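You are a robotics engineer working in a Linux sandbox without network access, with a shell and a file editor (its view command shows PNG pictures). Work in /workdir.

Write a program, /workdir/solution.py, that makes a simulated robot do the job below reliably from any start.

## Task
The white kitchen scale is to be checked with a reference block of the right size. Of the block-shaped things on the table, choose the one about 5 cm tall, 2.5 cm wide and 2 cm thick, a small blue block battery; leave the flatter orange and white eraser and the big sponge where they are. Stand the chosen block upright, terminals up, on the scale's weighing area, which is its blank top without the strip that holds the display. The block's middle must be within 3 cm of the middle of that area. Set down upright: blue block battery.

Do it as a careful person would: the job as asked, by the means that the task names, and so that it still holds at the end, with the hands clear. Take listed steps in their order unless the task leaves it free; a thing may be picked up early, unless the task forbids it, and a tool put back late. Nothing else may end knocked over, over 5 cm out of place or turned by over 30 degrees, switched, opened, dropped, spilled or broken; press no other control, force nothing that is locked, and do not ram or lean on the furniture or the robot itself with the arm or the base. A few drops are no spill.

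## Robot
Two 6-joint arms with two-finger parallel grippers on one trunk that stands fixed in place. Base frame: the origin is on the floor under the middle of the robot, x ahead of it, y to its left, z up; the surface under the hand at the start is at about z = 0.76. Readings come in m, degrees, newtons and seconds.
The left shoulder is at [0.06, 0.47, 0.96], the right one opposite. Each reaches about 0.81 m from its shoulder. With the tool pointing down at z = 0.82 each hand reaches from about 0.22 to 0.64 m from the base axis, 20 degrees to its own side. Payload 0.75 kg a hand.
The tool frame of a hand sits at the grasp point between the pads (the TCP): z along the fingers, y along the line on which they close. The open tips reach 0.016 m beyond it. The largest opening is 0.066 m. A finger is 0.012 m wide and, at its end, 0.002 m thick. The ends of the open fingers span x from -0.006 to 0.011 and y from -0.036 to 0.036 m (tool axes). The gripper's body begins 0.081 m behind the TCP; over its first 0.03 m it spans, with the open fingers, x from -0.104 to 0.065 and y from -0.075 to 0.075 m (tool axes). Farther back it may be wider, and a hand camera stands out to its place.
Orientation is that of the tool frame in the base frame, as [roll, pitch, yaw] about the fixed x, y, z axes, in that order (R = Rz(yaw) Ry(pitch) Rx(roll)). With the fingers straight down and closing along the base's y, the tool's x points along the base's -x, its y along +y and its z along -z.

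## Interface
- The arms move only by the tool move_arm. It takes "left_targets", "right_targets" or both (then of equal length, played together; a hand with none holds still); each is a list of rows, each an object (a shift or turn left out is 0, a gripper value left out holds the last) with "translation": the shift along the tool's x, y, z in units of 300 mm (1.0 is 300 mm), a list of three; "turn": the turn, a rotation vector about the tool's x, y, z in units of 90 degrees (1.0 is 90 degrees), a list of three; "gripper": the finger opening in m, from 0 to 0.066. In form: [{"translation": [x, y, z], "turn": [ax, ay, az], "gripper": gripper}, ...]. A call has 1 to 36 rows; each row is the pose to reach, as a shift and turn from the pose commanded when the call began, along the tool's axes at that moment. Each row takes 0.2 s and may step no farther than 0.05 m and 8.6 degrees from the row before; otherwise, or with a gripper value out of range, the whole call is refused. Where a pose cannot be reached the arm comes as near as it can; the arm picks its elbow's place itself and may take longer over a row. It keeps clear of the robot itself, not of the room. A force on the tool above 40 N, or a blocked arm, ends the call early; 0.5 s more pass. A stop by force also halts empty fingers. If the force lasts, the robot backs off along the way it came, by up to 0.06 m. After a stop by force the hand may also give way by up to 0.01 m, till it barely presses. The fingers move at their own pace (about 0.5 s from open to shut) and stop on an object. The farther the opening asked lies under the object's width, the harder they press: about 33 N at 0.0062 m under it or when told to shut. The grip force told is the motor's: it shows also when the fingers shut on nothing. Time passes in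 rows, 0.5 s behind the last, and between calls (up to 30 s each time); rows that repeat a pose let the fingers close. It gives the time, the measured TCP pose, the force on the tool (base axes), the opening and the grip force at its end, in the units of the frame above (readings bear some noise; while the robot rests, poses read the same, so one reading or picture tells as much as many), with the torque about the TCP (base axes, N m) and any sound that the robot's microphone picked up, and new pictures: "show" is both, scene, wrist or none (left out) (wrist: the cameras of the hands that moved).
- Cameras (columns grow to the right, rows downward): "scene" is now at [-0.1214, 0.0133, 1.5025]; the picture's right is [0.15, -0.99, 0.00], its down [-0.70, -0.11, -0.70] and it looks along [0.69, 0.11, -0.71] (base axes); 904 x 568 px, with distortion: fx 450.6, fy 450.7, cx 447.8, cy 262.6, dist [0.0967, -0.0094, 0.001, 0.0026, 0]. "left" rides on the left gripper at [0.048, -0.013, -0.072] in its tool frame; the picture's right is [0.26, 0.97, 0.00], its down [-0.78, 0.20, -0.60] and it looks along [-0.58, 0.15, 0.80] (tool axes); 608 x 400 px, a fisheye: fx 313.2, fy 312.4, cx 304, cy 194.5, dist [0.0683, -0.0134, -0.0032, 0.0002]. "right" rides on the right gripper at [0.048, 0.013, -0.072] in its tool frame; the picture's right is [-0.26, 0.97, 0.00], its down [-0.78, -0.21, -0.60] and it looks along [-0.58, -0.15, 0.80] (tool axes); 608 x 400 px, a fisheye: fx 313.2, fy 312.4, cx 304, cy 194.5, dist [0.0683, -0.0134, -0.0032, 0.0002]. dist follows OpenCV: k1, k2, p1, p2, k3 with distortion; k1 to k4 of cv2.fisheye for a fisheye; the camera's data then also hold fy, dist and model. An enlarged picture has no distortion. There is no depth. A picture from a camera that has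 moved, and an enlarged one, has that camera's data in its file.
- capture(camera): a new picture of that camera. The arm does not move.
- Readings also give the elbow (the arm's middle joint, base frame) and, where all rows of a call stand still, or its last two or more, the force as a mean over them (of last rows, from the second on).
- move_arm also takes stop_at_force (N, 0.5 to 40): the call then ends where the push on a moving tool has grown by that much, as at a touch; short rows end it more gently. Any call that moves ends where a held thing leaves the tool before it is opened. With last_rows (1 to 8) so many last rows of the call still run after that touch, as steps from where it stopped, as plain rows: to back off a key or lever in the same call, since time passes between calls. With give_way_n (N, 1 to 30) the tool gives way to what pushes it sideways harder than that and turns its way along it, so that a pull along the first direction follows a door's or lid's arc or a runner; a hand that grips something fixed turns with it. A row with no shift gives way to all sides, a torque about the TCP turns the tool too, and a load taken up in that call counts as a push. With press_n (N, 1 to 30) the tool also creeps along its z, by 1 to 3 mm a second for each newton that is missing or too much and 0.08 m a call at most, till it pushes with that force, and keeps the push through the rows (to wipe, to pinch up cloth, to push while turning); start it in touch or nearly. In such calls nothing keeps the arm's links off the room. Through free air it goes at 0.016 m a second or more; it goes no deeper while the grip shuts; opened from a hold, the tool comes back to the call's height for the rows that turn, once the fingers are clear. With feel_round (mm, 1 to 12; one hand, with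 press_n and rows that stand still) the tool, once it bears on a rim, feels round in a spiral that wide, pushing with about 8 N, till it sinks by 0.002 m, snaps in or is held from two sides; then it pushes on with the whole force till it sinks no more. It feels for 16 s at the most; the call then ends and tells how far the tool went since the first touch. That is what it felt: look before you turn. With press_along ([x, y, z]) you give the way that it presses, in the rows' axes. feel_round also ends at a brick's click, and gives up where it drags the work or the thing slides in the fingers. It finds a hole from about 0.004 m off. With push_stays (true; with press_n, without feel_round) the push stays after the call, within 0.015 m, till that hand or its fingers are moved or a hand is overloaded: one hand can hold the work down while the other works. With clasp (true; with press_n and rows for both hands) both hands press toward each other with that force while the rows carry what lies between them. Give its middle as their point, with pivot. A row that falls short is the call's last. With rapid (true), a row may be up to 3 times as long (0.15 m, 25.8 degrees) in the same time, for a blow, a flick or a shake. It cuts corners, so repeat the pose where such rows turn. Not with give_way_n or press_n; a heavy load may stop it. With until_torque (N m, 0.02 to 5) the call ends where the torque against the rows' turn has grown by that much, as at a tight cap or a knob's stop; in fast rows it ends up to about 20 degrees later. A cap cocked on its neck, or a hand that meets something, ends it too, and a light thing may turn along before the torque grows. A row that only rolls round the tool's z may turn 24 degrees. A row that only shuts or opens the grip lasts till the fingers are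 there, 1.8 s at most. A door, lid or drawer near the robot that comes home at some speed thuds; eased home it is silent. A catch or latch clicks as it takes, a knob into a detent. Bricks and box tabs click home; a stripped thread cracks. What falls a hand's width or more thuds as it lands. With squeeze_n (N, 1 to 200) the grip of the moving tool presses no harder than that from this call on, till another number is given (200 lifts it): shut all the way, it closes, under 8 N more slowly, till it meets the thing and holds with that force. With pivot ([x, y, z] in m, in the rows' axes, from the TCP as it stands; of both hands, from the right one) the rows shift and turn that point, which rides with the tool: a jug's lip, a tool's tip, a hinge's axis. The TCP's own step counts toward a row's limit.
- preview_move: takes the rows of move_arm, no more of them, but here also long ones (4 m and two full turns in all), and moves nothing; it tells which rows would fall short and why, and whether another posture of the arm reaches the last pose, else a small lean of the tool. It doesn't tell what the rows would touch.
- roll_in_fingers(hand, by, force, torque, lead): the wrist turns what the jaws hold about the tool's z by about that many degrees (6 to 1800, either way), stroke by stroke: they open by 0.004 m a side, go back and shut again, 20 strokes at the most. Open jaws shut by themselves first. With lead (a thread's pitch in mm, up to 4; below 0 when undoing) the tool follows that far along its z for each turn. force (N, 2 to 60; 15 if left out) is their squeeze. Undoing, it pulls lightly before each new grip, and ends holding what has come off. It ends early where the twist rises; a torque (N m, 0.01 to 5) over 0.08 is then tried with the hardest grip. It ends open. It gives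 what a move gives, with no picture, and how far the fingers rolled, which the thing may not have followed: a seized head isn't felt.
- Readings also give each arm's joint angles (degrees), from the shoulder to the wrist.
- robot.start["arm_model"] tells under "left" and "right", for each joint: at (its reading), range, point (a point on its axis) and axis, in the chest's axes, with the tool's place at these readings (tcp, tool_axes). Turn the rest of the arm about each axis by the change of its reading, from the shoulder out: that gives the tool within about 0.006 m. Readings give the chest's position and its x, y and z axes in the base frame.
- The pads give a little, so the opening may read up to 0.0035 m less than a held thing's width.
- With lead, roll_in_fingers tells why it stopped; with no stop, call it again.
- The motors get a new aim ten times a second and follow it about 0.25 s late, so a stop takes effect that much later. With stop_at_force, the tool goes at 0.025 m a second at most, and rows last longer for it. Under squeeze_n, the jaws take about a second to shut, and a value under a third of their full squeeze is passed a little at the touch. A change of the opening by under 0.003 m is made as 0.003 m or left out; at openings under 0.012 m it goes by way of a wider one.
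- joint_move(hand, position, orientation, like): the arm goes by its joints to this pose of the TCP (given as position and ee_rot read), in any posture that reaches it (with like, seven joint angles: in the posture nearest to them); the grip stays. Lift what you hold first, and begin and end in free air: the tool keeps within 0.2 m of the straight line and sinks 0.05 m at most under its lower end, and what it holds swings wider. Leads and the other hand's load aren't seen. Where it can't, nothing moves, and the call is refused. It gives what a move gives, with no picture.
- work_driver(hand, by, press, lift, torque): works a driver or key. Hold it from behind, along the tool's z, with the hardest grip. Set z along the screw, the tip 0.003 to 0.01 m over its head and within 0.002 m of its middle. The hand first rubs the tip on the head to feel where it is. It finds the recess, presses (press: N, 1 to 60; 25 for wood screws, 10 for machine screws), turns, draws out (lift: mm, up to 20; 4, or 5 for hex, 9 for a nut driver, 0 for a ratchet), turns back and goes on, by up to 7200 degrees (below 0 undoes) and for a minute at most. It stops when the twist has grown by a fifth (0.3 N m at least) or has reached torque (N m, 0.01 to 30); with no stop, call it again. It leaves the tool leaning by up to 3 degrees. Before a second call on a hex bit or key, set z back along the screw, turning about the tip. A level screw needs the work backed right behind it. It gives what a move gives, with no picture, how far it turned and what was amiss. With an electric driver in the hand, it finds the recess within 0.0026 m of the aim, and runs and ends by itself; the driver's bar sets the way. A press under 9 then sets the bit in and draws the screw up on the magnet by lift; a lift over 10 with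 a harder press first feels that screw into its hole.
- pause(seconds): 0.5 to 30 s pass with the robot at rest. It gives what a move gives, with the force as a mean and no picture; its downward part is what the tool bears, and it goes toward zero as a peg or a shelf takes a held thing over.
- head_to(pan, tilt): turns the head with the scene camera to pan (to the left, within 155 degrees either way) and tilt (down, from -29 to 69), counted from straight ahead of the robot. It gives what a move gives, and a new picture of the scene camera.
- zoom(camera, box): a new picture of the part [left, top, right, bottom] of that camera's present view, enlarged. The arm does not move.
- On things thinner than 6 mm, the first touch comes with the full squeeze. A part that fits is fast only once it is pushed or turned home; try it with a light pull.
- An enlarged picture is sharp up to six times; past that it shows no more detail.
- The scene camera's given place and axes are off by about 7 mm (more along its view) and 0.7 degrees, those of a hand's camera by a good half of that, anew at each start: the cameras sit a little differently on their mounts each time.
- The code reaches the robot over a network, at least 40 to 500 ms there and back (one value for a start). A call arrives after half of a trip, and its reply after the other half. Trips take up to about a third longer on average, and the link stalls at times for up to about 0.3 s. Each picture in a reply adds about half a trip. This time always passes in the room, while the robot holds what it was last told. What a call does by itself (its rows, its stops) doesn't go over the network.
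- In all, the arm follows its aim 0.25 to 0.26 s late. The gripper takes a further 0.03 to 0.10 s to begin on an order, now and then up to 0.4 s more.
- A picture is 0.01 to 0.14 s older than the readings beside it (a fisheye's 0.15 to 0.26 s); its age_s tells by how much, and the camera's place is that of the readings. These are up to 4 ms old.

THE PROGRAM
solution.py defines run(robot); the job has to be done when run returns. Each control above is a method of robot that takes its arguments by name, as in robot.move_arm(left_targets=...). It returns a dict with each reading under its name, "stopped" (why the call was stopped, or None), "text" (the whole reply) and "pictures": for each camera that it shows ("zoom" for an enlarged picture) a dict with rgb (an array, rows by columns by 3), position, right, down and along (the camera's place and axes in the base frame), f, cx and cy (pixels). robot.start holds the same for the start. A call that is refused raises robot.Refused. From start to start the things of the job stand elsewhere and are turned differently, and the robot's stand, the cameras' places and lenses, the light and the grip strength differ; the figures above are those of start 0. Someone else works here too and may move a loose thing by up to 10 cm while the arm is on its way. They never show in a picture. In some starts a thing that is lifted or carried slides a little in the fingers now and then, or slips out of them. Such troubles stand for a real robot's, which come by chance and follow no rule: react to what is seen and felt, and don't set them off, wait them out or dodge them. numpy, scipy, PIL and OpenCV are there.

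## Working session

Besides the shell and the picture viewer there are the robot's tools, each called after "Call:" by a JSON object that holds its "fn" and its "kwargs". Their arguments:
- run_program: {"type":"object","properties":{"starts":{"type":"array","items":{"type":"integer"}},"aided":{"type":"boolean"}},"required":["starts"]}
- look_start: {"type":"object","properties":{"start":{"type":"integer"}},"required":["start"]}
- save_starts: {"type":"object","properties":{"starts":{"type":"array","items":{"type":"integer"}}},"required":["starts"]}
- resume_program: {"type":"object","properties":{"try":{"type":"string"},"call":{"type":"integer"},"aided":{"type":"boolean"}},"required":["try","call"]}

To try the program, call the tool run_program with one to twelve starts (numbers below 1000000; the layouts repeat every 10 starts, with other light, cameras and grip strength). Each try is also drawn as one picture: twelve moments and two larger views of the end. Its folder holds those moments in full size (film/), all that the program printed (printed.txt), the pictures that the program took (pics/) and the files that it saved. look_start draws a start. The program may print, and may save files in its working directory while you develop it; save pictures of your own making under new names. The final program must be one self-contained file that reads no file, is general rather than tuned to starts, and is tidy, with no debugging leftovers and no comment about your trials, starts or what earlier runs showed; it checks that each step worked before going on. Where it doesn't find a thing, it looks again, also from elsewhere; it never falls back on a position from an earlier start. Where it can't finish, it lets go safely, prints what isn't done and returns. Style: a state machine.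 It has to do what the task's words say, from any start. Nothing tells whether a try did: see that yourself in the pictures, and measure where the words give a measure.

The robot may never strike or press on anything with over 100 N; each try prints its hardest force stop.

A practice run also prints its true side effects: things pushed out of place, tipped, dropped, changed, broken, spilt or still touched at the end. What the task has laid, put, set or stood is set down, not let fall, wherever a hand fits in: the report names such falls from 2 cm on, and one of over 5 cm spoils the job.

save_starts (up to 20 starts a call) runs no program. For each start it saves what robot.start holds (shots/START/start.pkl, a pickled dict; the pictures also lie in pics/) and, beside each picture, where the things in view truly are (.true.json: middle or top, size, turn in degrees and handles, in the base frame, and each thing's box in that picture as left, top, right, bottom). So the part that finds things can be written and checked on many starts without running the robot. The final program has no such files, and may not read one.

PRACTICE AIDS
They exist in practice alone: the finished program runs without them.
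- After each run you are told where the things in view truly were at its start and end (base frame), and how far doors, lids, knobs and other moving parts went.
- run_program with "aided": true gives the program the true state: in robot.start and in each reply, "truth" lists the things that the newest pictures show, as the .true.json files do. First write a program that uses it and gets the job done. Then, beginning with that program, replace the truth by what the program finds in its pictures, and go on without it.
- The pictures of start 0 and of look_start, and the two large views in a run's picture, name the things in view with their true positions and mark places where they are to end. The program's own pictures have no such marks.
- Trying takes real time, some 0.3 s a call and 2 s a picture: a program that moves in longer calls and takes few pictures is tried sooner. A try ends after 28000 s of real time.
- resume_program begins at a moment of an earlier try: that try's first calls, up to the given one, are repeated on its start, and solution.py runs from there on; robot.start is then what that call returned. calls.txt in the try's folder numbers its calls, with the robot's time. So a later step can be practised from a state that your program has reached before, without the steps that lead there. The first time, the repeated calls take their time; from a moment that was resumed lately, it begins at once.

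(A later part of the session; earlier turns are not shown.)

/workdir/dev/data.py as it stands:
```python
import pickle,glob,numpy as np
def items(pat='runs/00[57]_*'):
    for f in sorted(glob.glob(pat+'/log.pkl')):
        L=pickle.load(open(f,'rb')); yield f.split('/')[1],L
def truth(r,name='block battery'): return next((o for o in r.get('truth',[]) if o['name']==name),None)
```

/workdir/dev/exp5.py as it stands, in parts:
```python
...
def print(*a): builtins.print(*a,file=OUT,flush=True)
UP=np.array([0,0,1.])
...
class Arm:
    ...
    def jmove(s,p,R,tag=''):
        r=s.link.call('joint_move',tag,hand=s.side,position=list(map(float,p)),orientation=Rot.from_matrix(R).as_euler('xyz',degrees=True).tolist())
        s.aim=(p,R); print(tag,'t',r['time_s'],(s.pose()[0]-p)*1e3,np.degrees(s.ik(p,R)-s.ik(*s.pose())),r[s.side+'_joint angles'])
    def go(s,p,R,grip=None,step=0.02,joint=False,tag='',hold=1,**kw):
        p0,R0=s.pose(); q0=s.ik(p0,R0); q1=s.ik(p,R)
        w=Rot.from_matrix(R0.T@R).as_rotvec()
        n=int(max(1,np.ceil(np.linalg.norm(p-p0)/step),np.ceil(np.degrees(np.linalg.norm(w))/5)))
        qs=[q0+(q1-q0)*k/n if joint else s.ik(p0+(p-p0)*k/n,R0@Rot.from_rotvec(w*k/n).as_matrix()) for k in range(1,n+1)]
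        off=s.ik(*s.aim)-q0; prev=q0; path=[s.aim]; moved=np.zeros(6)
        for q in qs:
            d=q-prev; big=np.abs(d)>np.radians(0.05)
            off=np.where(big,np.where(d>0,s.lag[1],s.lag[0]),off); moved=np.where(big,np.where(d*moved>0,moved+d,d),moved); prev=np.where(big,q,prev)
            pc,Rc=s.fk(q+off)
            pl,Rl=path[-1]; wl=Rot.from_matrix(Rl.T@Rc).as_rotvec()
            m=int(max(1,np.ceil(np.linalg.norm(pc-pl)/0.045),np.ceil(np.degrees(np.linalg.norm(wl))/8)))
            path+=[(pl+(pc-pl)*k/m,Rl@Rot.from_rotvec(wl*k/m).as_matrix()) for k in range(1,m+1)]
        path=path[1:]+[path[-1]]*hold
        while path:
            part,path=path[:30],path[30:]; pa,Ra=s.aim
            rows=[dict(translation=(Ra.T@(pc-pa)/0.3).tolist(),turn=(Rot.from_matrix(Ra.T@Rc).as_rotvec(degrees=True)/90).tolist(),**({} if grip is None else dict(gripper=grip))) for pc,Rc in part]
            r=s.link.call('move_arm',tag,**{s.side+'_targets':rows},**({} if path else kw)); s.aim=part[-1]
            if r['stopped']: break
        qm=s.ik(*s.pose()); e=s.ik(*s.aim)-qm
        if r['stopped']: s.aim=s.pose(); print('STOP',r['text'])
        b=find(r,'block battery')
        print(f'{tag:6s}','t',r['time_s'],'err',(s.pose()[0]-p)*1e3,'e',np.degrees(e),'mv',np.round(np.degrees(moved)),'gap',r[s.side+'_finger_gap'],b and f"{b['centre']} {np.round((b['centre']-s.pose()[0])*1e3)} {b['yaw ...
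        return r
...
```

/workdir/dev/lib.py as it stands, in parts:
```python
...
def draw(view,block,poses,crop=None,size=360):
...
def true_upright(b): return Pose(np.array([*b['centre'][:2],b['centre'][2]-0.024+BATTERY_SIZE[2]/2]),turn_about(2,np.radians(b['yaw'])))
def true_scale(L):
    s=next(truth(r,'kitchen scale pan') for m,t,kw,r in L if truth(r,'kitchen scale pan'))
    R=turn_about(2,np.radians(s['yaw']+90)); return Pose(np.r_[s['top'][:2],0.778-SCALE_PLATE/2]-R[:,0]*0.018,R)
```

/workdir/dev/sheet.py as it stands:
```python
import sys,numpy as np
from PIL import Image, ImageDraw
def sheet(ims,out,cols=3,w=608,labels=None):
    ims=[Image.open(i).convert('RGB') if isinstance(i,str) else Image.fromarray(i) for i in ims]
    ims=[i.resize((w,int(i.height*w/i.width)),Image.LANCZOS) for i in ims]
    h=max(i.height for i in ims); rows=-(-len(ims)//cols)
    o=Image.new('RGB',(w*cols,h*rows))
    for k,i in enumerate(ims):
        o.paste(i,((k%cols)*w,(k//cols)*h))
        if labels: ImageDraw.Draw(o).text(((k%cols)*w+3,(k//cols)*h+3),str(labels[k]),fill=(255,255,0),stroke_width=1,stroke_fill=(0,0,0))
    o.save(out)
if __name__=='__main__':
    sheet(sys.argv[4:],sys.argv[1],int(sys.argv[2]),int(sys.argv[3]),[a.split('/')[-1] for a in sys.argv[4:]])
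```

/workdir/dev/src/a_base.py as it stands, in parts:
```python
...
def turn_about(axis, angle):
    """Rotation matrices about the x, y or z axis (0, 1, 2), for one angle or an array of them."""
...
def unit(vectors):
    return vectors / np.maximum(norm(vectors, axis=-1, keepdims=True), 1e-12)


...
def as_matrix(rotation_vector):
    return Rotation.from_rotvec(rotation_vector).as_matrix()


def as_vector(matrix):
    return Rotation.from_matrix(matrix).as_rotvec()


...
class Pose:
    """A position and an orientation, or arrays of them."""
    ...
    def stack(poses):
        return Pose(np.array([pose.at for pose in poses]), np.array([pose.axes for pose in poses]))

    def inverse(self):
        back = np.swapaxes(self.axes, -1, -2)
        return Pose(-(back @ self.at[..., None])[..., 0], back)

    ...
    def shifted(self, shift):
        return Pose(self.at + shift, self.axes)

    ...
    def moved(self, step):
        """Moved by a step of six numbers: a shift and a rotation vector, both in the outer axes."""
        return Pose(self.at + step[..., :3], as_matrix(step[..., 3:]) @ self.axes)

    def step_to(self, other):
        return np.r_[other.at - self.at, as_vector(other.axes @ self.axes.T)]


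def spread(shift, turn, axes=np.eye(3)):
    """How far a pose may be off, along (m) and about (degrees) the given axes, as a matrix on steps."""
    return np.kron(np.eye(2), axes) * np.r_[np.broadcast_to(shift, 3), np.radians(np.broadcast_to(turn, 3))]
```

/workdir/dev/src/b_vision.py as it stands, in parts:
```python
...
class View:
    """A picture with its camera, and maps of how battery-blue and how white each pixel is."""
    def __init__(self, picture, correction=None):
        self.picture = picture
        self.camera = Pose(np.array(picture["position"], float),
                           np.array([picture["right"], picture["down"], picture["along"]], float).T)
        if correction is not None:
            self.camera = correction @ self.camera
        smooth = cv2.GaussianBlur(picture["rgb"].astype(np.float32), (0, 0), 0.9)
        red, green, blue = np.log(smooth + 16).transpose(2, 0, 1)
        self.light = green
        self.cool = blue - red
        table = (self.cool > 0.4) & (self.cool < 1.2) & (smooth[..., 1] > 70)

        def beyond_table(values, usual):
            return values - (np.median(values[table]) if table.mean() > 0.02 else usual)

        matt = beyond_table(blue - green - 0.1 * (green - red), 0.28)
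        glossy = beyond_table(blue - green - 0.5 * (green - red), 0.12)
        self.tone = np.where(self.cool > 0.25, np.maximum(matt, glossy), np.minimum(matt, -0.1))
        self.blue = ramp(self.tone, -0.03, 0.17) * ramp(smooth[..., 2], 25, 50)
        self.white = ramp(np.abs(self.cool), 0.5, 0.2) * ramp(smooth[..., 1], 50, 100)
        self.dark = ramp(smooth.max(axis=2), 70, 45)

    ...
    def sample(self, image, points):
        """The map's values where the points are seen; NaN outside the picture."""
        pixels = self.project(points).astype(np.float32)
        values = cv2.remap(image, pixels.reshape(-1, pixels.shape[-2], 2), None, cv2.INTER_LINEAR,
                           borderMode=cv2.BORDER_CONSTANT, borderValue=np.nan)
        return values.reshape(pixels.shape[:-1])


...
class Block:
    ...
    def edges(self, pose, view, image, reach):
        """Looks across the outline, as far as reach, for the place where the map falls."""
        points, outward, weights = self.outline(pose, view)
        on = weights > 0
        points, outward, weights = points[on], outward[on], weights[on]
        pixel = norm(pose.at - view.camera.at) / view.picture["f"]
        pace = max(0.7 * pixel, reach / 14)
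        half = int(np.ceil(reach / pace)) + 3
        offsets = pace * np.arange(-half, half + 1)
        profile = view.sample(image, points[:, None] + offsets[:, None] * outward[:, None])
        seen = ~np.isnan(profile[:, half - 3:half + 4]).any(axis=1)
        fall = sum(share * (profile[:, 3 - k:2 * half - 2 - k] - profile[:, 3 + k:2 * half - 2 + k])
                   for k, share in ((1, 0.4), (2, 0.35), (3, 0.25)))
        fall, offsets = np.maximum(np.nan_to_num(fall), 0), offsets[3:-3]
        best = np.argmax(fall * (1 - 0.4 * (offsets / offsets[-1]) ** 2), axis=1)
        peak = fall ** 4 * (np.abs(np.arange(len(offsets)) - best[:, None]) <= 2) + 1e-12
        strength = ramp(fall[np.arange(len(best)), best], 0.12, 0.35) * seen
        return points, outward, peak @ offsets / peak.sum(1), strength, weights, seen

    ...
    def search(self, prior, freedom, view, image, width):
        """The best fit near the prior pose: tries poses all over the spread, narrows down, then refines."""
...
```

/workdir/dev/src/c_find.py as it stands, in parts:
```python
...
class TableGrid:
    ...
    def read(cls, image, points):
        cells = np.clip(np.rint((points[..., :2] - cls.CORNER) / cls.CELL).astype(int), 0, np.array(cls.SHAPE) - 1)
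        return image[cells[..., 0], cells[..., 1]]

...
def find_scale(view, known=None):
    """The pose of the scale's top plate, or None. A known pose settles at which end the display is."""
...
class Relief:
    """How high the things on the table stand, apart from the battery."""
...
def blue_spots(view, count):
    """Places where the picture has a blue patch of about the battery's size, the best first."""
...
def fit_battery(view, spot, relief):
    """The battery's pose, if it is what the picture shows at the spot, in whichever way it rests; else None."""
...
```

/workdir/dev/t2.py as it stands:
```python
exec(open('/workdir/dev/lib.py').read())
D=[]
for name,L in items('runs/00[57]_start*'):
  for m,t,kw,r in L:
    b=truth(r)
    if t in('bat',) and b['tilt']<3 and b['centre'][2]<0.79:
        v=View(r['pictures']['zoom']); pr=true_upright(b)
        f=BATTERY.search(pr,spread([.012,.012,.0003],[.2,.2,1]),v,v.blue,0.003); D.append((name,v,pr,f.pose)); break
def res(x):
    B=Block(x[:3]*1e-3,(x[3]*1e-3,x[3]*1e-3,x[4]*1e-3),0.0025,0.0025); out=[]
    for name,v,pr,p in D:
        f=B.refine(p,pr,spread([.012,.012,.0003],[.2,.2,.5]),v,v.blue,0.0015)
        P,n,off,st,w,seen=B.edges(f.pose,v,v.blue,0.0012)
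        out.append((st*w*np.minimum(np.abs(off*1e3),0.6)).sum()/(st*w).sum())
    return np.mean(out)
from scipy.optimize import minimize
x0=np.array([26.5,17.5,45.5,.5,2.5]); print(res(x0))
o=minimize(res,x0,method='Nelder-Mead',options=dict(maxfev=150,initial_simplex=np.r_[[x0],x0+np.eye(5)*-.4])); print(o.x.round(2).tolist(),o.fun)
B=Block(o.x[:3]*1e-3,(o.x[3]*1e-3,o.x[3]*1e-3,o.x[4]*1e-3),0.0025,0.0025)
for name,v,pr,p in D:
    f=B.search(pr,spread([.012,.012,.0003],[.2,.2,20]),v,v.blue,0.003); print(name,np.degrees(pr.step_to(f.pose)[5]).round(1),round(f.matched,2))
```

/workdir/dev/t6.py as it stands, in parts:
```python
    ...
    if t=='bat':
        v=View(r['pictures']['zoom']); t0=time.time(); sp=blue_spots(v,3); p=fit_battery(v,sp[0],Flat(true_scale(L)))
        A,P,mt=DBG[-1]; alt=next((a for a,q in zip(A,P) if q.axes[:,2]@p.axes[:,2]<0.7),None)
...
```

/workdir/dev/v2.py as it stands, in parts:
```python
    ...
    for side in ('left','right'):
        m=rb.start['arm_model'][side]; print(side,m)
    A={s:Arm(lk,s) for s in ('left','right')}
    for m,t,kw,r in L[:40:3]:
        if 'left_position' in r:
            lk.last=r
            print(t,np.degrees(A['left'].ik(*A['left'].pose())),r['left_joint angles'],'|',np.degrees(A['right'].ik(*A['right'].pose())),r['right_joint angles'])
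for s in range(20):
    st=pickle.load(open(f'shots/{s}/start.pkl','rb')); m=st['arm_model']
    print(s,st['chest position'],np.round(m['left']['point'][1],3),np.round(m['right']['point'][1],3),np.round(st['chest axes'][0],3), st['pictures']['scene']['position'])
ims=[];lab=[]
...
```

```bash
cd /workdir && cat > dev/src/d_arm.py <<'E'


# ---------------------------------------------------------------- arms

class Link:
    """The robot, with its latest readings."""

    def __init__(self, robot):
        self.robot = robot
        self.readings = robot.start

    def call(self, control, **arguments):
        reply = getattr(self.robot, control)(**arguments)
        if "left_position" in reply:
            self.readings = reply
        return reply


class Setback(Exception):
    """A step did not work out."""


class Arm:
    """One arm. Its six angles are waist, shoulder, elbow, forearm roll, wrist pitch and tool roll.

    The readings are off by small angles in each joint, which are learnt from sightings of the hand camera.
    Poses are true ones, as far as known; angles are as the motors read them.
    """
    JOINTS = [0, 1, 3, 4, 5, 6]

    def __init__(self, link, side):
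        self.link, self.side = link, side
        start = link.robot.start
        model = start["arm_model"][side]
        points = np.array([*model["point"], model["tcp"]]) + start["chest position"]
        self.shoulder = points[1]
        self.upper, self.fore, self.hand = (norm(points[b] - points[a]) for a, b in ((1, 3), (3, 5), (5, 7)))
        mirror = np.sign(model["axis"][0][2])
        self.sign = np.array([mirror, 1, 1, mirror, 1, mirror])
        lean, slope = (np.arccos(unit(points[b] - points[a])[2]) for a, b in ((1, 3), (3, 5)))
        self.zero = np.r_[0, np.radians(model["at"])[[1, 3]] - [lean, slope - lean], 0, 0, 0]
        self.limits = np.sort((np.radians(model["range"])[self.JOINTS].T - self.zero) * self.sign, axis=0)
        self.error = np.zeros(9)  # six joint offsets and a shift of the whole arm
        self.covariance = np.diag(np.r_[np.radians([1.2, 1, 1, 3, 2.5, 3]), 0.008, 0.008, 0.002] ** 2)
        self.calibrated = False
        # Command minus reading while a joint falls or rises; the shoulder's is per metre of reach.
        self.lag = np.radians([[-0.15, -5.7, -0.87, -0.23, -0.3, -0.15], [0.15, -0.7, 0.1, 0.23, 0.3, 0.15]])
        self.aim = None
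        self.home = Pose(self.shoulder + [0.26, 0.05 * mirror, 0.07], turn_about(2, 0.2 * mirror) @ FLIPS[2])
        self.parked = False

    # Kinematics

    def forward(self, angles):
        waist, shoulder, elbow, roll, pitch, twist = np.moveaxis(angles, -1, 0)
        upper = turn_about(2, waist) @ turn_about(1, shoulder)
        fore = upper @ turn_about(1, elbow)
        tool = fore @ turn_about(2, roll) @ turn_about(1, pitch) @ turn_about(2, twist)
        return Pose(self.shoulder + self.upper * upper[..., 2] + self.fore * fore[..., 2] + self.hand * tool[..., 2], tool)

    def reach_for(self, point, tip):
        """Waist, shoulder and elbow angles that bring a tip, given from the elbow in the forearm's axes, to the point."""
        x, y, z = np.moveaxis(point - self.shoulder, -1, 0)
        radius = np.sqrt(np.maximum(x * x + y * y - tip[..., 1] ** 2, 1e-6))
        length = np.hypot(tip[..., 0], tip[..., 2])
        bend = np.arccos(np.clip((radius ** 2 + z * z - self.upper ** 2 - length ** 2) / (2 * self.upper * length), -1, 1))
        shoulder = np.arctan2(radius, z) - np.arctan2(length * np.sin(bend), self.upper + length * np.cos(bend))
        return np.stack([np.arctan2(y, x) - np.arctan2(tip[..., 1], radius), shoulder,
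                         bend - np.arctan2(tip[..., 0], tip[..., 2])], -1)

    def postures(self, pose):
        """The two sets of angles, with the wrist pitched either way, that give the pose."""
        arm = self.reach_for(pose.at - self.error[6:] - self.hand * pose.axes[..., 2], self.fore * UP)
        m = np.swapaxes(turn_about(2, arm[..., 0]) @ turn_about(1, arm[..., 1] + arm[..., 2]), -1, -2) @ pose.axes
        wrists = [np.stack([np.arctan2(way * m[..., 1, 2], way * m[..., 0, 2]), way * np.arccos(np.clip(m[..., 2, 2], -1, 1)),
                            np.arctan2(way * m[..., 2, 1], -way * m[..., 2, 0])], -1) for way in (1, -1)]
        return np.array([np.concatenate([arm, wrist], -1) for wrist in wrists]) - self.error[:6]

    def pose_at(self, angles, error=None):
        error = self.error if error is None else error
        return self.forward(angles + error[:6]).shifted(error[6:])

    def leeway(self, angles):
        """For each joint, the angle left to its nearer limit; the elbow must also stay a little bent."""
        left = np.minimum(angles - self.limits[0], self.limits[1] - angles)
        left[..., 2] = np.minimum(left[..., 2], angles[..., 2] + self.error[2] - np.radians(6))
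        return left

    # Readings

    @property
    def angles(self):
        return (np.radians(self.link.readings[self.side + "_joint angles"])[self.JOINTS] - self.zero) * self.sign

    @property
    def read_pose(self):
        readings = self.link.readings
        return Pose(np.array(readings[self.side + "_position"]),
                    Rotation.from_euler("xyz", readings[self.side + "_ee_rot"], degrees=True).as_matrix())

    @property
    def correction(self):
        return self.pose_at(self.angles) @ self.forward(self.angles).inverse()

    @property
    def pose(self):
        return self.correction @ self.read_pose

    @property
    def gap(self):
        return self.link.readings[self.side + "_finger_gap"]

    def look(self):
        return View(self.link.call("capture", camera=self.side)["pictures"][self.side], self.correction)

    # Calibration

    def sensitivity(self, seen):
        """How a pose seen by the hand camera changes with each of the arm's errors."""
        relative = self.pose_at(self.angles).inverse() @ seen
        return np.array([seen.step_to(self.pose_at(self.angles, self.error + nudge) @ relative)
                         for nudge in 1e-5 * np.eye(9)]).T / 1e-5

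    def doubt(self, seen, own):
        """The spread of a pose in the hand camera's picture, given the spread of the thing's own pose."""
        slope = self.sensitivity(seen)
        return np.linalg.cholesky(slope @ self.covariance @ slope.T + own @ own.T)

    def learn(self, fit, known):
        """Corrects the arm's errors by a sighting of a thing whose pose is known."""
        floor = spread(0.002, 0.4)
        noise = floor @ floor.T + np.linalg.inv(fit.information + np.eye(6))
        slope = self.sensitivity(fit.pose)
        gain = self.covariance @ slope.T @ np.linalg.inv(slope @ self.covariance @ slope.T + noise)
        self.error = self.error + gain @ fit.pose.step_to(known)
        self.covariance = self.covariance - gain @ slope @ self.covariance

    # Motion

    def park(self):
        """Goes by the joints to the side of the table, out of the scene camera's view."""
        if not self.parked:
            like = np.insert(np.degrees(self.postures(self.home)[0] * self.sign + self.zero), 2, 0)
            reply = self.link.call("joint_move", hand=self.side, position=self.home.at.tolist(), like=like.tolist(),
                                   orientation=Rotation.from_matrix(self.home.axes).as_euler("xyz", degrees=True).tolist())
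            self.aim = self.read_pose if reply["stopped"] else self.home
            self.parked = not reply["stopped"]

    def lag_scale(self, angles):
        reach = self.upper * np.sin(angles[1]) + self.fore * np.sin(angles[1] + angles[2])
        return np.array([1, max(reach, 0.2), 1, 1, 1, 1])

    def nearest(self, pose, angles):
        return min(self.postures(pose), key=lambda posture: norm(posture - angles))

    def line(self, angles, goal, pace=0.012):
        """Angles along the straight way from the given ones to the goal."""
        start = self.pose_at(angles)
        step = start.step_to(goal)
        count = int(max(norm(step[:3]) / pace, norm(step[3:]) / np.radians(4))) + 1
        path = [angles]
        for share in np.linspace(0, 1, count + 1)[1:]:
            path.append(self.nearest(start.moved(share * step), path[-1]))
        return np.array(path[1:])

    def sweep(self, start, goal, pace):
        """Angles along an even turn of the joints, with the tool's height changing evenly, too."""
        ends = self.pose_at(np.array([start, goal])).at
        count = int(max(norm(ends[1] - ends[0]) / pace, np.abs(goal - start).max() / np.radians(5))) + 1
        path = np.linspace(start, goal, count + 1) + self.error[:6]
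        points = self.forward(path).at
        points[:, 2] = np.linspace(points[0, 2], points[-1, 2], count + 1)
        hand = (turn_about(2, path[:, 3]) @ turn_about(1, path[:, 4]))[..., 2]
        path[:, :3] = self.reach_for(points, self.fore * UP + self.hand * hand)
        return path[1:] - self.error[:6]

    def follow(self, path, opening=None, free=True):
        """Drives along the angles, leading each joint by its lag. In free air the lags are updated from the outcome."""
        if self.leeway(path).min() < -np.radians(1):
            raise Setback("the way is out of the arm's reach")
        self.parked = False
        last = self.angles
        lead = self.nearest(self.aim.shifted(self.error[6:]), last) + self.error[:6] - last
        travelled = np.zeros(6)
        poses = [self.aim]
        for angles in path:
            change = np.where(np.abs(angles - last) > np.radians(0.08), angles - last, 0)
            lead = np.where(change == 0, lead, np.where(change > 0, self.lag[1], self.lag[0]) * self.lag_scale(angles))
            travelled = np.where(change * travelled < 0, change, travelled + change)
            last = last + change
            command = np.clip(last + lead, *self.limits)
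            origin = poses[-1]
            step = origin.step_to(self.forward(command))
            count = int(max(norm(step[:3]) / 0.045, norm(step[3:]) / np.radians(8))) + 1
            poses += [origin.moved(share * step) for share in np.linspace(0, 1, count + 1)[1:]]
        self.send(poses[1:] + poses[-1:] * free, opening)
        seen = (command - self.angles) / self.lag_scale(command)
        if free and np.abs(seen).max() < np.radians(8):
            for joint in np.flatnonzero(np.abs(travelled) > np.radians(1)):
                way = int(travelled[joint] > 0)
                self.lag[way, joint] += 0.5 * (seen[joint] - self.lag[way, joint])

    def send(self, poses, opening):
        grip = {} if opening is None else {"gripper": float(opening)}
        for first in range(0, len(poses), 36):
            part = poses[first:first + 36]
            rows = [{"translation": (row.at / 0.3).tolist(), "turn": (as_vector(row.axes) / (np.pi / 2)).tolist(), **grip}
                    for row in (self.aim.inverse() @ pose for pose in part)]
            reply = self.link.call("move_arm", **{self.side + "_targets": rows})
            self.aim = self.read_pose if reply["stopped"] else part[-1]
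            if reply["stopped"]:
                raise Setback(reply["stopped"])

    def glide(self, goal, opening=None, free=True):
        self.follow(self.line(self.angles, goal), opening, free)

    def set_fingers(self, opening):
        self.send([self.aim] * 2, opening)
E
cat > dev/t7.py <<'E'
exec(open('/workdir/dev/lib.py').read())
class Rb: pass
ims=[];lab=[]
for name,L in items('runs/007_start*'):
  rb=Rb(); rb.start=L[0][3]; lk=Link(rb); arm=Arm(lk,'left'); bat=None; held=None
  for m,t,kw,r in L:
    if 'left_position' in r: lk.readings=r
    b=truth(r)
    if t=='scale': sc=find_scale(View(r['pictures']['zoom']))
    if t=='bat' and bat is None:
        v=View(r['pictures']['zoom']); bat=fit_battery(v,blue_spots(v,1)[0],Relief(v,sc)); bat0=bat
    if 'left' not in r.get('pictures',{}) or m=='start': continue
    if t=='look':
        for k in range(2):
            v=View(r['pictures']['left'],arm.correction); t0=time.time()
            if k==0: cov=arm.covariance
            f=PLATE.search(sc,arm.doubt(sc,spread(.003,.5)),v,v.white,0.006 if k==0 else 0.003); s=sc.step_to(f.pose)
            if k==0: arm.learn(f,sc); print(name,'look',s[:3]*1e3,np.degrees(s[3:]),f'{f.seen:.2f} {f.matched:.2f} {time.time()-t0:.1f}s','err',np.degrees(arm.error[:6]),arm.error[6:]*1e3); ims.append(draw(v,PLATE,[f.pose,sc])); lab.append(name)
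    if t in('pre','pre5','at'):
        v=View(r['pictures']['left'],arm.correction)
        f=BATTERY.search(bat,arm.doubt(bat,spread(.003,(1,1,4))) if bat is bat0 else spread(.003,(1,1,3)),v,v.blue,0.003); s=bat0.step_to(f.pose)
        if f.seen*f.matched>0.4: bat=f.pose
        print('   ',t,s[:3]*1e3,np.degrees(s[3:]),f'{f.seen:.2f} {f.matched:.2f}')
        if t=='pre5': ims.append(draw(v,BATTERY,[f.pose,bat0])); lab.append(name)
    if t in('close','lift','over') and r['left_finger_gap']>0.01:
        v=View(r['pictures']['left'],arm.correction)
        if held is None: held=arm.pose.inverse()@bat; held=held.shifted(-held.at*[0,1,0])
        f=BATTERY.search(arm.pose@held,spread((.004,.003,.004),(2,6,3),arm.pose.axes),v,v.blue,0.003); h=arm.pose.inverse()@f.pose; s=held.step_to(h); held=h
        print('   ',t,s[:3]*1e3,np.degrees(s[3:]),f'{f.seen:.2f} {f.matched:.2f}','| vs truth',(f.pose.at-true_upright(b).at)*1e3,'tilt',np.degrees(np.arccos(f.pose.axes[2,2])).round(1),b['tilt'],'| scale',(sc.at-true_scale(L).at)*1e3)
        if t=='lift': ims.append(draw(v,BATTERY,[f.pose])); lab.append(name)
sheet(ims[:20],'dev/a.png',4,480,lab[:20])
E
python3 dev/t7.py
```

```text
007_start11 look [-5.9  3.7  3. ] [-3.   2.6  2.5] 0.82 0.74 0.3s err [-0.8  0.3 -0.2  3.3  0.4  1.1] [ 1.5 -9.4  0.1]
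    pre [ 2.9  8.  -2.6] [0.7 0.4 0.5] 0.92 0.89
    pre5 [ 5.3  7.2 -3.6] [0.5 0.3 0.7] 1.00 0.98
    at [ 6.2  8.2 -4.1] [0.1 0.3 0.5] 1.00 0.91
    close [ 2.3  2.3 -5. ] [ 1.4 -0.4  2.1] 1.00 0.85 | vs truth [ 5.4 -0.4 -2.7] tilt 0.5 0 | scale [ 1.5 -5.8  0. ]
007_start12 look [-21.3   1.3  10.5] [-3.3  3.4  4.4] 0.85 0.88 0.4s err [-0.1  0.8  0.   3.4 -0.4  4.1] [  8.6 -10.4  -0.1]
    pre [-2.5 10.9 -6.3] [ 0.9 -0.2  2. ] 1.00 0.87
    pre5 [-3.3  9.7 -7.1] [ 0.9 -0.3  2.2] 1.00 0.91
    at [-4.6 10.4 -6.5] [ 1.1 -0.4  3.9] 1.00 1.00
    close [ 0.9 -1.  -2.3] [ 0.3 -0.6  1. ] 1.00 0.89 | vs truth [ 8.   8.4 -5.9] tilt 0.9 0 | scale [15.1 -2.9  0. ]
007_start13 look [10.8  0.   0.2] [-1.5  2.1  3.2] 0.82 0.95 0.6s err [-1.  -0.2  0.1  1.8  0.3  2. ] [-5.4  0.2  0. ]
    pre [11.9  4.5  3.5] [-0.1 -0.7  0.6] 1.00 0.89
    pre5 [11.6  1.7  4.7] [-0.3 -0.7  1. ] 1.00 0.89
    at [11.9  1.4  4.1] [-0.3 -0.4  0.4] 1.00 1.00
    close [ 0.8 -1.9 -2. ] [2.2 2.1 3. ] 1.00 0.97 | vs truth [-3.1 -0.2  4.5] tilt 1.7 1 | scale [-14.6   1.1   0. ]
    lift [-0.5 -0.1  0.1] [1.3 0.2 1.3] 1.00 0.98 | vs truth [-2.2 -0.3  4.4] tilt 2.4 0 | scale [-14.6   1.1   0. ]
    over [-0.1  0.   0.9] [ 0.5 -3.7  1.1] 1.00 1.00 | vs truth [-8.6  1.  -1. ] tilt 1.3 2 | scale [-14.6   1.1   0. ]
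007_start15 look [13.3 -5.1 -6.1] [ 1.2 -3.3 -3. ] 0.89 0.95 0.5s err [ 0.3 -0.7 -0.1 -2.5  1.4 -2.6] [-2.9  4.6  0.3]
    pre [10.5  4.7  4. ] [ 0.2 -0.8  1.4] 1.00 0.89
    pre5 [12.3  2.   5.5] [ 0.1 -0.9  1.9] 1.00 0.98
    at [11.6  0.2  5.7] [-0.1 -0.8  2.4] 1.00 0.91
    close [ 1.3  1.6 -1.4] [ 1.1 -0.7 -0.4] 1.00 0.83 | vs truth [ 6.5 -0.9  5.4] tilt 1.8 0 | scale [-1.8  1.2  0. ]
    lift [0.2 0.6 0.8] [ 0.7 -1.  -0.1] 1.00 0.82 | vs truth [5.  0.8 3.6] tilt 2.3 2 | scale [-1.8  1.2  0. ]
    over [ 0.1 -0.4  2.2] [ 0.4 -4.2  0.9] 1.00 0.86 | vs truth [-2.6 -6.1 -1. ] tilt 4.1 3 | scale [-1.8  1.2  0. ]
007_start16 look [-6.  18.2 -8.8] [ 1.2  1.5 -0.6] 0.77 0.89 0.4s err [-0.4 -0.1 -0.4  0.7 -1.4 -0.9] [ 0.7 -7.1  0.1]
    pre [ 3.1  3.  -2.1] [ 0.9 -0.5  4.2] 0.79 0.95
    pre5 [ 4.2  3.2 -3.2] [ 1.2 -0.7  6.3] 1.00 0.69
    at [ 1.3 -0.6 -7.6] [ 1.  -0.4  6.3] 1.00 0.53
    close [-7.  -1.7  0.8] [ 0.3 -0.3 -0.6] 1.00 0.77 | vs truth [-0.2 -3.4 -3.3] tilt 0.1 0 | scale [-3.7 -1.8  0. ]
    lift [-0.5  0.2  0.7] [ 0.4  0.6 -0. ] 1.00 0.82 | vs truth [ 2.6 -1.5 -4. ] tilt 2.3 2 | scale [-3.7 -1.8  0. ]
    over [ 0.2 -0.2  2. ] [ 0.1 -3.3  0.5] 1.00 0.82 | vs truth [ 2.2 -1.3 -3.1] tilt 1.7 1 | scale [-3.7 -1.8  0. ]
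007_start18 look [ 2.9 -2.4  8.9] [-0.9 -0.8 -0.4] 0.84 0.82 0.4s err [-0.   0.5  0.2  0.   0.5 -0.4] [ 0.6 -2.1 -0.2]
    pre [-9.9 -3.  -5.4] [-0.6  1.  -2.6] 0.85 1.00
    pre5 [-8.1 -2.6 -6.9] [-0.7  1.  -4.3] 1.00 0.97
    at [-7.1 -1.6 -6.2] [-0.7  1.3 -4.3] 1.00 0.94
    close [ 0.7  2.1 -0.8] [ 0.6  3.7 -1.1] 1.00 0.79 | vs truth [-16.2   2.4  -6.1] tilt 5.0 0 | scale [-4.7  5.6  0. ]
    lift [-0.5  0.9  0.8] [-0.   1.7 -1.1] 1.00 0.84 | vs truth [-14.8   0.5  -5.7] tilt 7.4 1 | scale [-4.7  5.6  0. ]
    over [-0.4  0.8  2.2] [-2.1 -1.5 -1.7] 1.00 0.71 | vs truth [-6.4  3.9 -7.7] tilt 7.5 3 | scale [-4.7  5.6  0. ]
007_start4 look [16.1 -9.4 -1.3] [ 0.  -2.5 -1.3] 0.85 0.77 0.5s err [ 0.1 -0.6  0.  -1.6  2.1 -0.9] [-3.7  4.8  0.3]
    pre [ 1.6 -1.8  3.7] [-0.9 -0.3 -1.5] 0.85 1.00
    pre5 [ 2.4 -2.6  3.9] [-1.1 -0.2 -2.2] 1.00 0.91
    at [ 3.  -2.9  2.4] [-0.9 -0.2 -2.4] 1.00 0.90
    close [1.6 3.7 2.8] [-1.6  0.9 -5.6] 1.00 0.86 | vs truth [ 0.6 -0.  -1.9] tilt 3.5 2 | scale [-6.7  4.8  0. ]
    lift [-0.5 -0.   0.5] [-0.2  0.3 -1.1] 1.00 0.87 | vs truth [ 0.6  1.5 -1.8] tilt 3.6 1 | scale [-6.7  4.8  0. ]
    over [0.2 0.5 0. ] [-1.2 -2.  -0.5] 1.00 0.90 | vs truth [-4.7 -4.6 -4.3] tilt 5.5 4 | scale [-6.7  4.8  0. ]
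007_start6 look [-0.6  7.8 -6. ] [ 0.5  1.6 -1. ] 0.80 0.90 0.4s err [-0.5 -0.2 -0.2  1.1 -0.6 -1.2] [-2.8 -2.6  0.1]
    pre [ 6.   2.9 -0.2] [ 0.9 -0.4  2. ] 0.88 0.96
    pre5 [7.7 2.4 0.6] [ 1.3 -0.7  3.5] 1.00 0.77
    at [ 7.1 -2.5  2.2] [ 1.  -0.5  3.3] 1.00 0.68
    close [-1.2  1.2  4.6] [2.6 2.7 0.4] 1.00 0.85 | vs truth [ 2.1 -1.6 -0.3] tilt 3.1 0 | scale [-3.3  2.3  0. ]
    lift [-0.5  0.4  1.6] [ 1.1 -0.1  0.6] 1.00 0.86 | vs truth [ 6.   1.8 -2.2] tilt 4.7 2 | scale [-3.3  2.3  0. ]
    over [-0.8 -0.   0.6] [-0.9 -3.5  0.3] 1.00 0.92 | vs truth [ 4.4 -0.6 -0.6] tilt 0.6 1 | scale [-3.3  2.3  0. ]
007_start8 look [ -6.7 -16.5  -2. ] [-0.9 -0.2 -0.3] 0.85 0.90 0.5s err [ 0.7 -0.4 -0.   0.5  1.2  0.1] [1.1 5.3 0.2]
    pre [-7.1 -5.9 -2.2] [-0.2  0.5 -1.7] 0.82 1.00
    pre5 [-5.  -6.9 -2.3] [-0.3  0.5 -1.6] 1.00 0.98
    at [-5.  -6.5 -0.8] [-0.4  0.6 -2.5] 1.00 0.88
    close [ 0.1 -0.7  4.3] [0.2 6.2 0. ] 1.00 0.92 | vs truth [ 6.   4.8 -4.9] tilt 6.8 1 | scale [ 8.1 11.5  0. ]
    lift [-0.2  0.   0.4] [-0.2  1.8 -1.2] 1.00 0.94 | vs truth [ 6.2  5.  -4.4] tilt 9.3 1 | scale [ 8.1 11.5  0. ]
    over [-0.2  0.2 -0. ] [-0.7 -3.2  0.2] 1.00 0.92 | vs truth [ 7.3  4.2 -4.2] tilt 8.9 3 | scale [ 8.1 11.5  0. ]
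007_start9 look [-9.1 23.   7.2] [-2.5  4.3  4.4] 0.82 0.86 0.5s err [-1.4  0.9 -0.2  3.7 -1.4  3. ] [  4.8 -18.3  -0.1]
    pre [ -8.6 -17.7 -10.6] [-0.9 -0.2 -1.4] 0.70 0.86
    pre5 [ -8.2 -16.1 -12.3] [-0.5 -0.1 -1.2] 1.00 0.94
    at [ -8.  -13.8 -12.6] [-0.4  0.2 -0.8] 1.00 0.96
    close [ 0.   1.5 -3. ] [-0.3 -0.   2.1] 1.00 0.89 | vs truth [-11.6 -25.4 -12. ] tilt 0.8 2 | scale [ -0.7 -15.6   0. ]
```

View /workdir/dev/a.png

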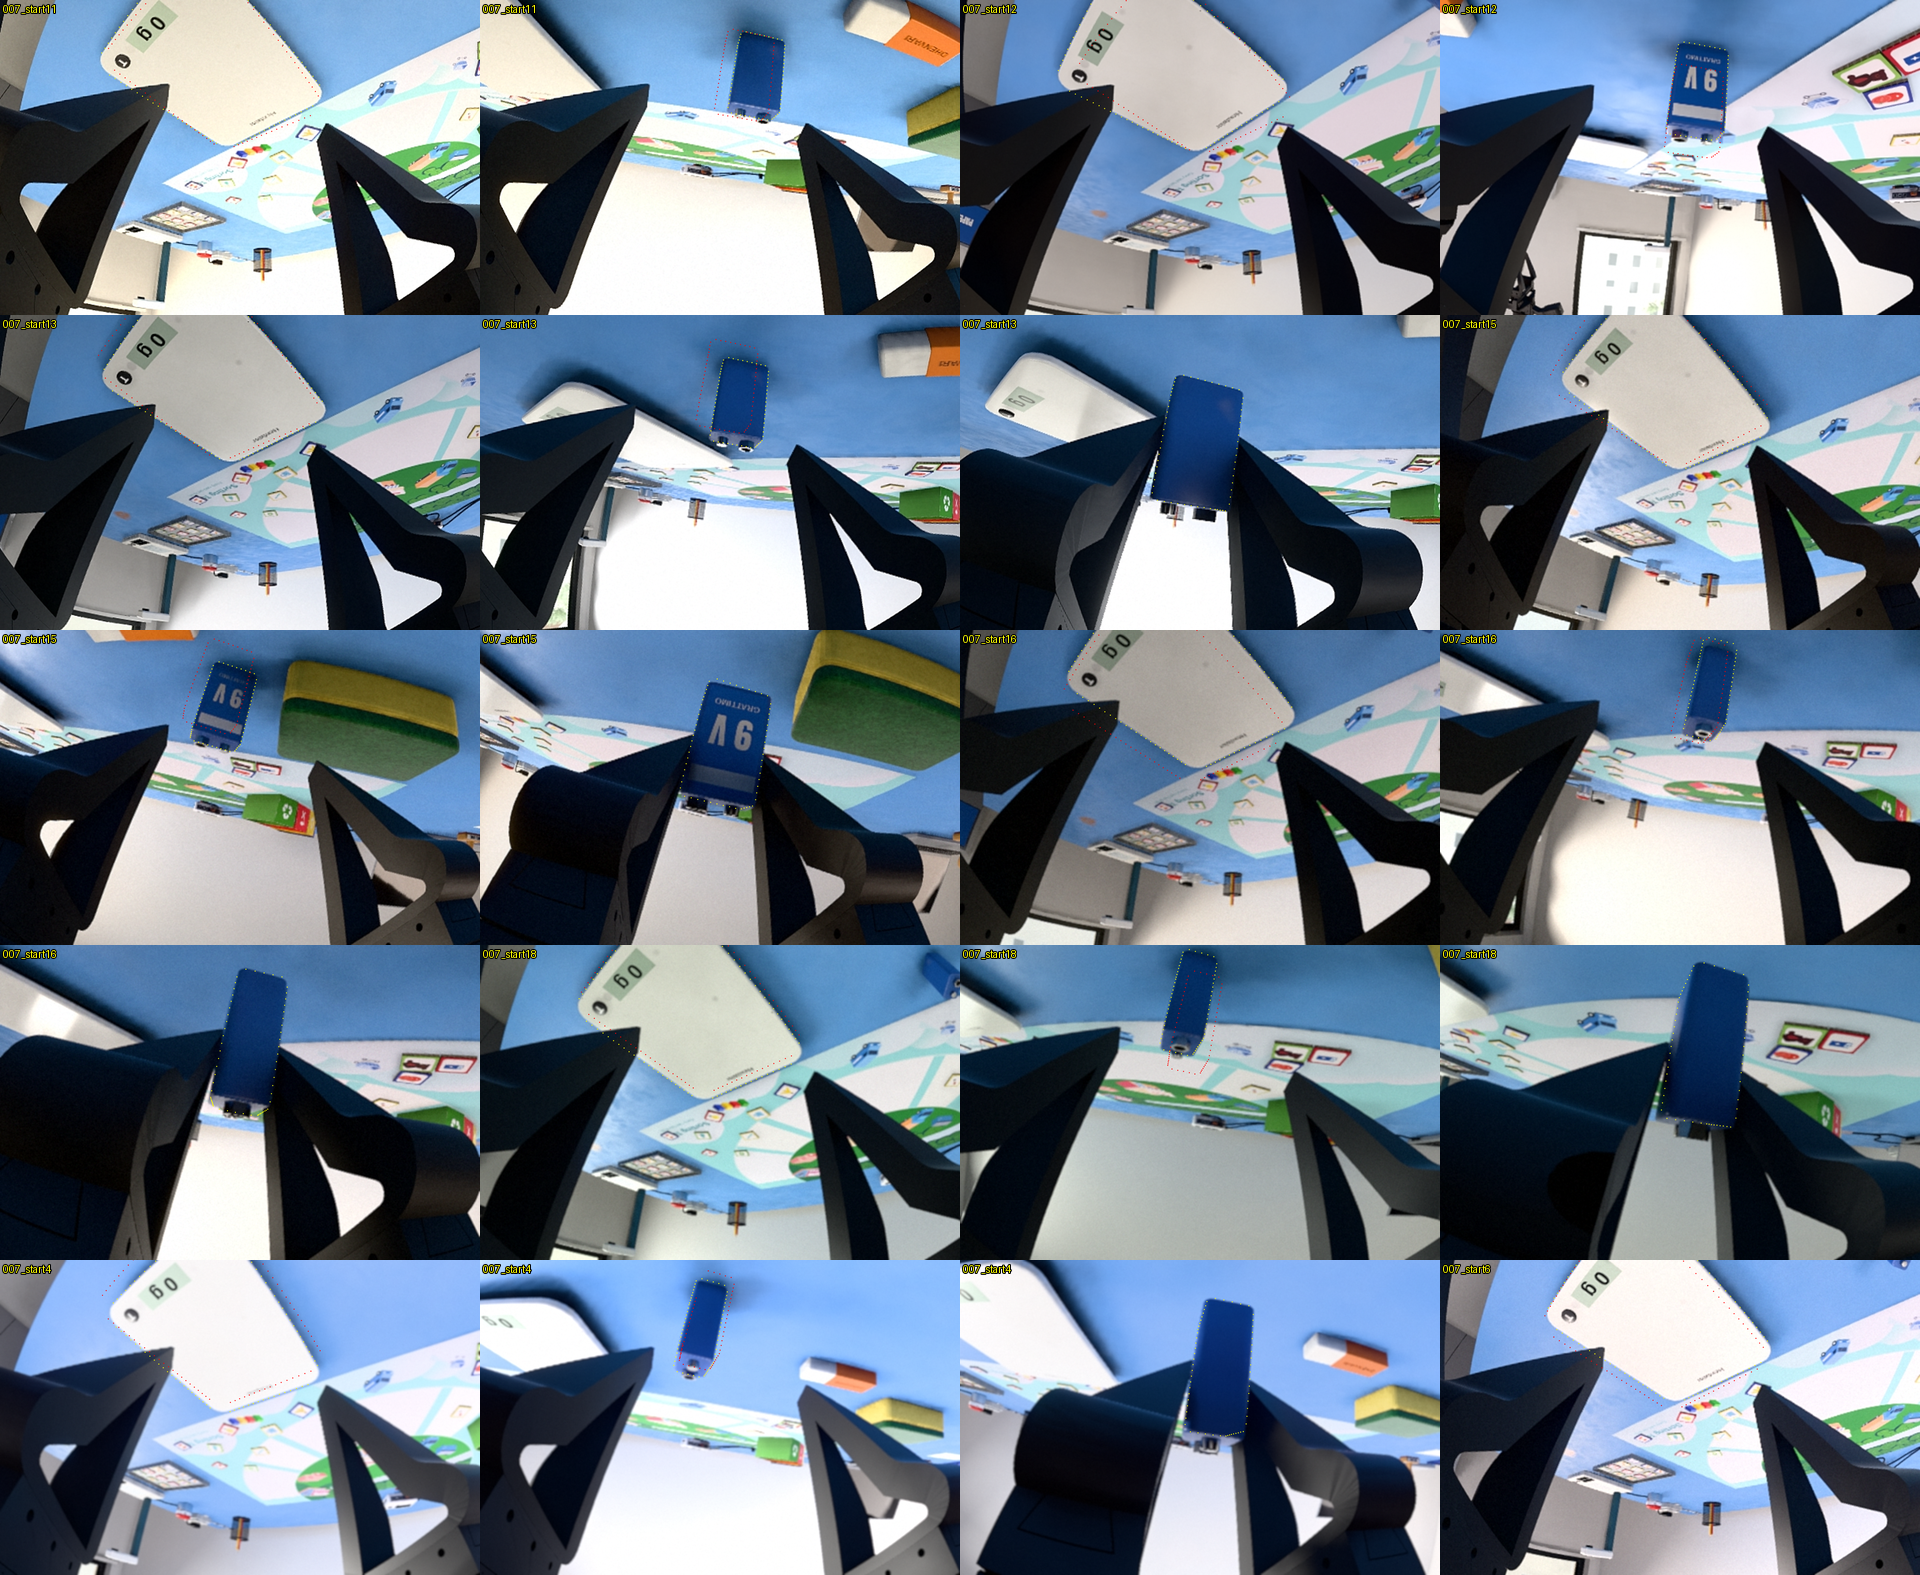

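```bash
cd /workdir && python3 - <<'E'
f='dev/src/b_vision.py'; s=open(f).read()
s=s.replace('''        smooth = cv2.GaussianBlur(picture["rgb"].astype(np.float32), (0, 0), 0.9)
''','''        self.colour = smooth = cv2.GaussianBlur(picture["rgb"].astype(np.float32), (0, 0), 0.9)
''')
s=s.replace("return values.reshape(pixels.shape[:-1])","return values.reshape(pixels.shape[:-1] + image.shape[2:])")
s=s.replace('''        profile = view.sample(image, points[:, None] + offsets[:, None] * outward[:, None])
''','''        probes = points[:, None] + offsets[:, None] * outward[:, None]
        profile, colour = view.sample(image, probes), view.sample(view.colour, probes)
''')
s=s.replace('''        peak = fall ** 4 * (np.abs(np.arange(len(offsets)) - best[:, None]) <= 2) + 1e-12
''','''        change = np.nan_to_num(norm(colour[:, 4:-2] - colour[:, 2:-4], axis=-1))
        peak = change ** 4 * (np.abs(np.arange(len(offsets)) - best[:, None]) <= 3) + 1e-12
''')
open(f,'w').write(s)
E
python3 dev/t2.py | head -2; sed -i 's/^sheet.*//' dev/t7.py; python3 dev/t7.py | grep -E "look|close|lift|over" | cut -c1-110
```

```text
0.2905609903987598
[26.11, 16.91, 45.44, 1.09, 2.62] 0.16975221118380024
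007_start11 look [-4.8  2.5  1.1] [-2.6  2.6  2.5] 0.82 0.74 0.5s err [-0.7  0.1 -0.2  3.   0.4  1.2] [ 0.5 -7
    close [ 3.6  2.2 -3. ] [ 1.5 -5.2  3.5] 1.00 0.87 | vs truth [ 5.   1.8 -3.9] tilt 5.1 0 | scale [ 1.2 -5.
007_start12 look [-20.6   0.3   9. ] [-3.1  3.3  4.4] 0.85 0.88 0.8s err [-0.1  0.7 -0.   3.3 -0.3  4.1] [ 8.1
    close [ 1.1 -1.3 -2.1] [ 1.4 -2.6  3.5] 1.00 0.89 | vs truth [ 7.8  9.2 -4.5] tilt 2.6 0 | scale [14.7 -2.
007_start13 look [11.4 -0.5 -0.8] [-1.4  2.1  3.2] 0.84 0.95 0.4s err [-1.  -0.3  0.1  1.7  0.4  2. ] [-5.7  0
    close [ 0.7 -1.6 -1.4] [-0.2 -0.2  0.6] 1.00 0.98 | vs truth [-2.6  0.6  5.5] tilt 1.5 1 | scale [-14.9   
    lift [ 0.2 -0.3 -0.7] [-0.3 -0.6  0.1] 1.00 0.99 | vs truth [-2.7  1.1  5.4] tilt 1.4 0 | scale [-14.9   1
    over [ 0.1 -0.1  0.4] [-0.2 -0.6  0. ] 1.00 1.00 | vs truth [-9.6  2.9  0.3] tilt 1.6 2 | scale [-14.9   1
007_start15 look [14.6 -6.4 -8.4] [ 1.6 -3.5 -2.8] 0.89 0.95 0.5s err [ 0.4 -0.9 -0.1 -2.9  1.5 -2.3] [-3.1  6
    close [ 1.7  1.7 -1. ] [ 1.1 -2.   0.3] 1.00 0.81 | vs truth [7.7 2.2 6.2] tilt 2.9 0 | scale [-2.4  1.3  
    lift [0.3 0.5 0.7] [ 0.9 -1.5 -0.3] 1.00 0.79 | vs truth [5.8 3.8 4.2] tilt 3.7 2 | scale [-2.4  1.3  0. ]
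    over [ 0.2 -0.6  0.5] [ 0.7 -0.8  0.6] 1.00 0.86 | vs truth [-2.9 -3.3  1.8] tilt 3.4 3 | scale [-2.4  1.3
007_start16 look [ -5.3  17.3 -10.3] [ 1.3  1.5 -0.6] 0.77 0.89 0.7s err [-0.4 -0.3 -0.4  0.6 -1.4 -0.9] [ 0. 
    close [ 4.1 -2.7  4.1] [ 0.3  1.3 -0.3] 1.00 0.74 | vs truth [-3.  -1.6 -6.6] tilt 1.4 0 | scale [-4.1 -1.
    lift [-5.2  0.2 -2.3] [ 1.3 -2.2  1.2] 1.00 0.80 | vs truth [ 0.8 -0.4 -2. ] tilt 0.7 2 | scale [-4.1 -1.8
    over [ 0.4 -0.2  1.4] [ 0.  -2.   0.2] 1.00 0.83 | vs truth [-0.1  0.6 -0.5] tilt 2.0 1 | scale [-4.1 -1.8
007_start18 look [ 4.  -3.5  6.9] [-0.8 -0.9 -0.3] 0.85 0.80 0.5s err [-0.   0.3  0.2 -0.2  0.6 -0.3] [ 0.2 -0
    close [ 0.4  2.5 -0.2] [ 1.1  5.1 -1. ] 1.00 0.75 | vs truth [-14.3   3.5  -4.8] tilt 6.0 0 | scale [-5.2 
    lift [-0.2  0.5 -0.4] [-0.3  0.5 -0.9] 1.00 0.77 | vs truth [-14.2   2.   -3.9] tilt 7.3 1 | scale [-5.2  
    over [-0.2  0.6  1.1] [-2.4  0.4 -2.4] 1.00 0.72 | vs truth [-7.2  5.5 -5.1] tilt 9.5 3 | scale [-5.2  5.5
007_start4 look [ 17.4 -10.5  -3.6] [ 0.2 -2.6 -1.3] 0.85 0.77 0.5s err [ 0.2 -0.8  0.  -1.9  2.2 -0.8] [-4.4 
    close [ 2.   3.5 -0. ] [-2.3  0.2 -6.8] 1.00 0.84 | vs truth [ 1.1  1.4 -0.7] tilt 3.8 2 | scale [-7.2  4.
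    lift [-0.7  0.2  0.4] [-0.8  0.2 -0.7] 1.00 0.87 | vs truth [ 0.9  3.3 -0.4] tilt 3.1 1 | scale [-7.2  4.8
    over [ 0.9  0.2 -2.2] [-1.1 -0.8 -0.8] 1.00 0.91 | vs truth [-6.2 -2.2 -1. ] tilt 5.4 4 | scale [-7.2  4.8
007_start6 look [ 0.4  6.9 -7.6] [ 1.   1.5 -1. ] 0.80 0.90 0.5s err [-0.4 -0.3 -0.2  0.7 -0.8 -1.1] [-3.5 -0.
    close [-1.6  1.7  2.5] [1.  3.3 0.3] 1.00 0.89 | vs truth [ 4.9 -0.5 -0.8] tilt 3.4 0 | scale [-3.7  2.3  
    lift [-0.1  0.2 -0. ] [ 0.3 -0.3 -0. ] 1.00 0.88 | vs truth [ 7.4  3.4 -1.8] tilt 4.8 2 | scale [-3.7  2.3
    over [-0.4 -0.1  0.4] [ 0.3  1.7 -0.1] 1.00 0.98 | vs truth [ 5.   0.7 -0.1] tilt 6.0 1 | scale [-3.7  2.3
007_start8 look [ -5.5 -17.3  -3.5] [-0.6 -0.3 -0.3] 0.85 0.90 0.6s err [ 0.8 -0.6 -0.   0.3  1.2  0.2] [0.4 6
    close [ 0.4 -0.5  4.6] [-0.4  4.1  0.2] 1.00 0.90 | vs truth [ 6.6  6.3 -4.5] tilt 4.2 1 | scale [ 7.5 11.
    lift [-0.2 -0.2 -0. ] [ 0.1 -0.5 -0.2] 1.00 0.88 | vs truth [ 6.2  6.4 -3.8] tilt 4.4 1 | scale [ 7.5 11.5
    over [-0.   0.3 -0.2] [-0.1  0.1 -0.3] 1.00 0.91 | vs truth [ 7.   5.4 -3.3] tilt 7.5 3 | scale [ 7.5 11.5
007_start9 look [-8.4 22.2  5.7] [-2.3  4.   4.5] 0.82 0.87 0.5s err [-1.4  0.8 -0.2  3.4 -1.3  3.1] [  4.8 -1
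    close [ 0.7  1.5 -2.2] [-1.3 -3.6  2.2] 1.00 0.92 | vs truth [-11.1 -23.6 -12.3] tilt 3.7 2 | scale [ -1.2
```

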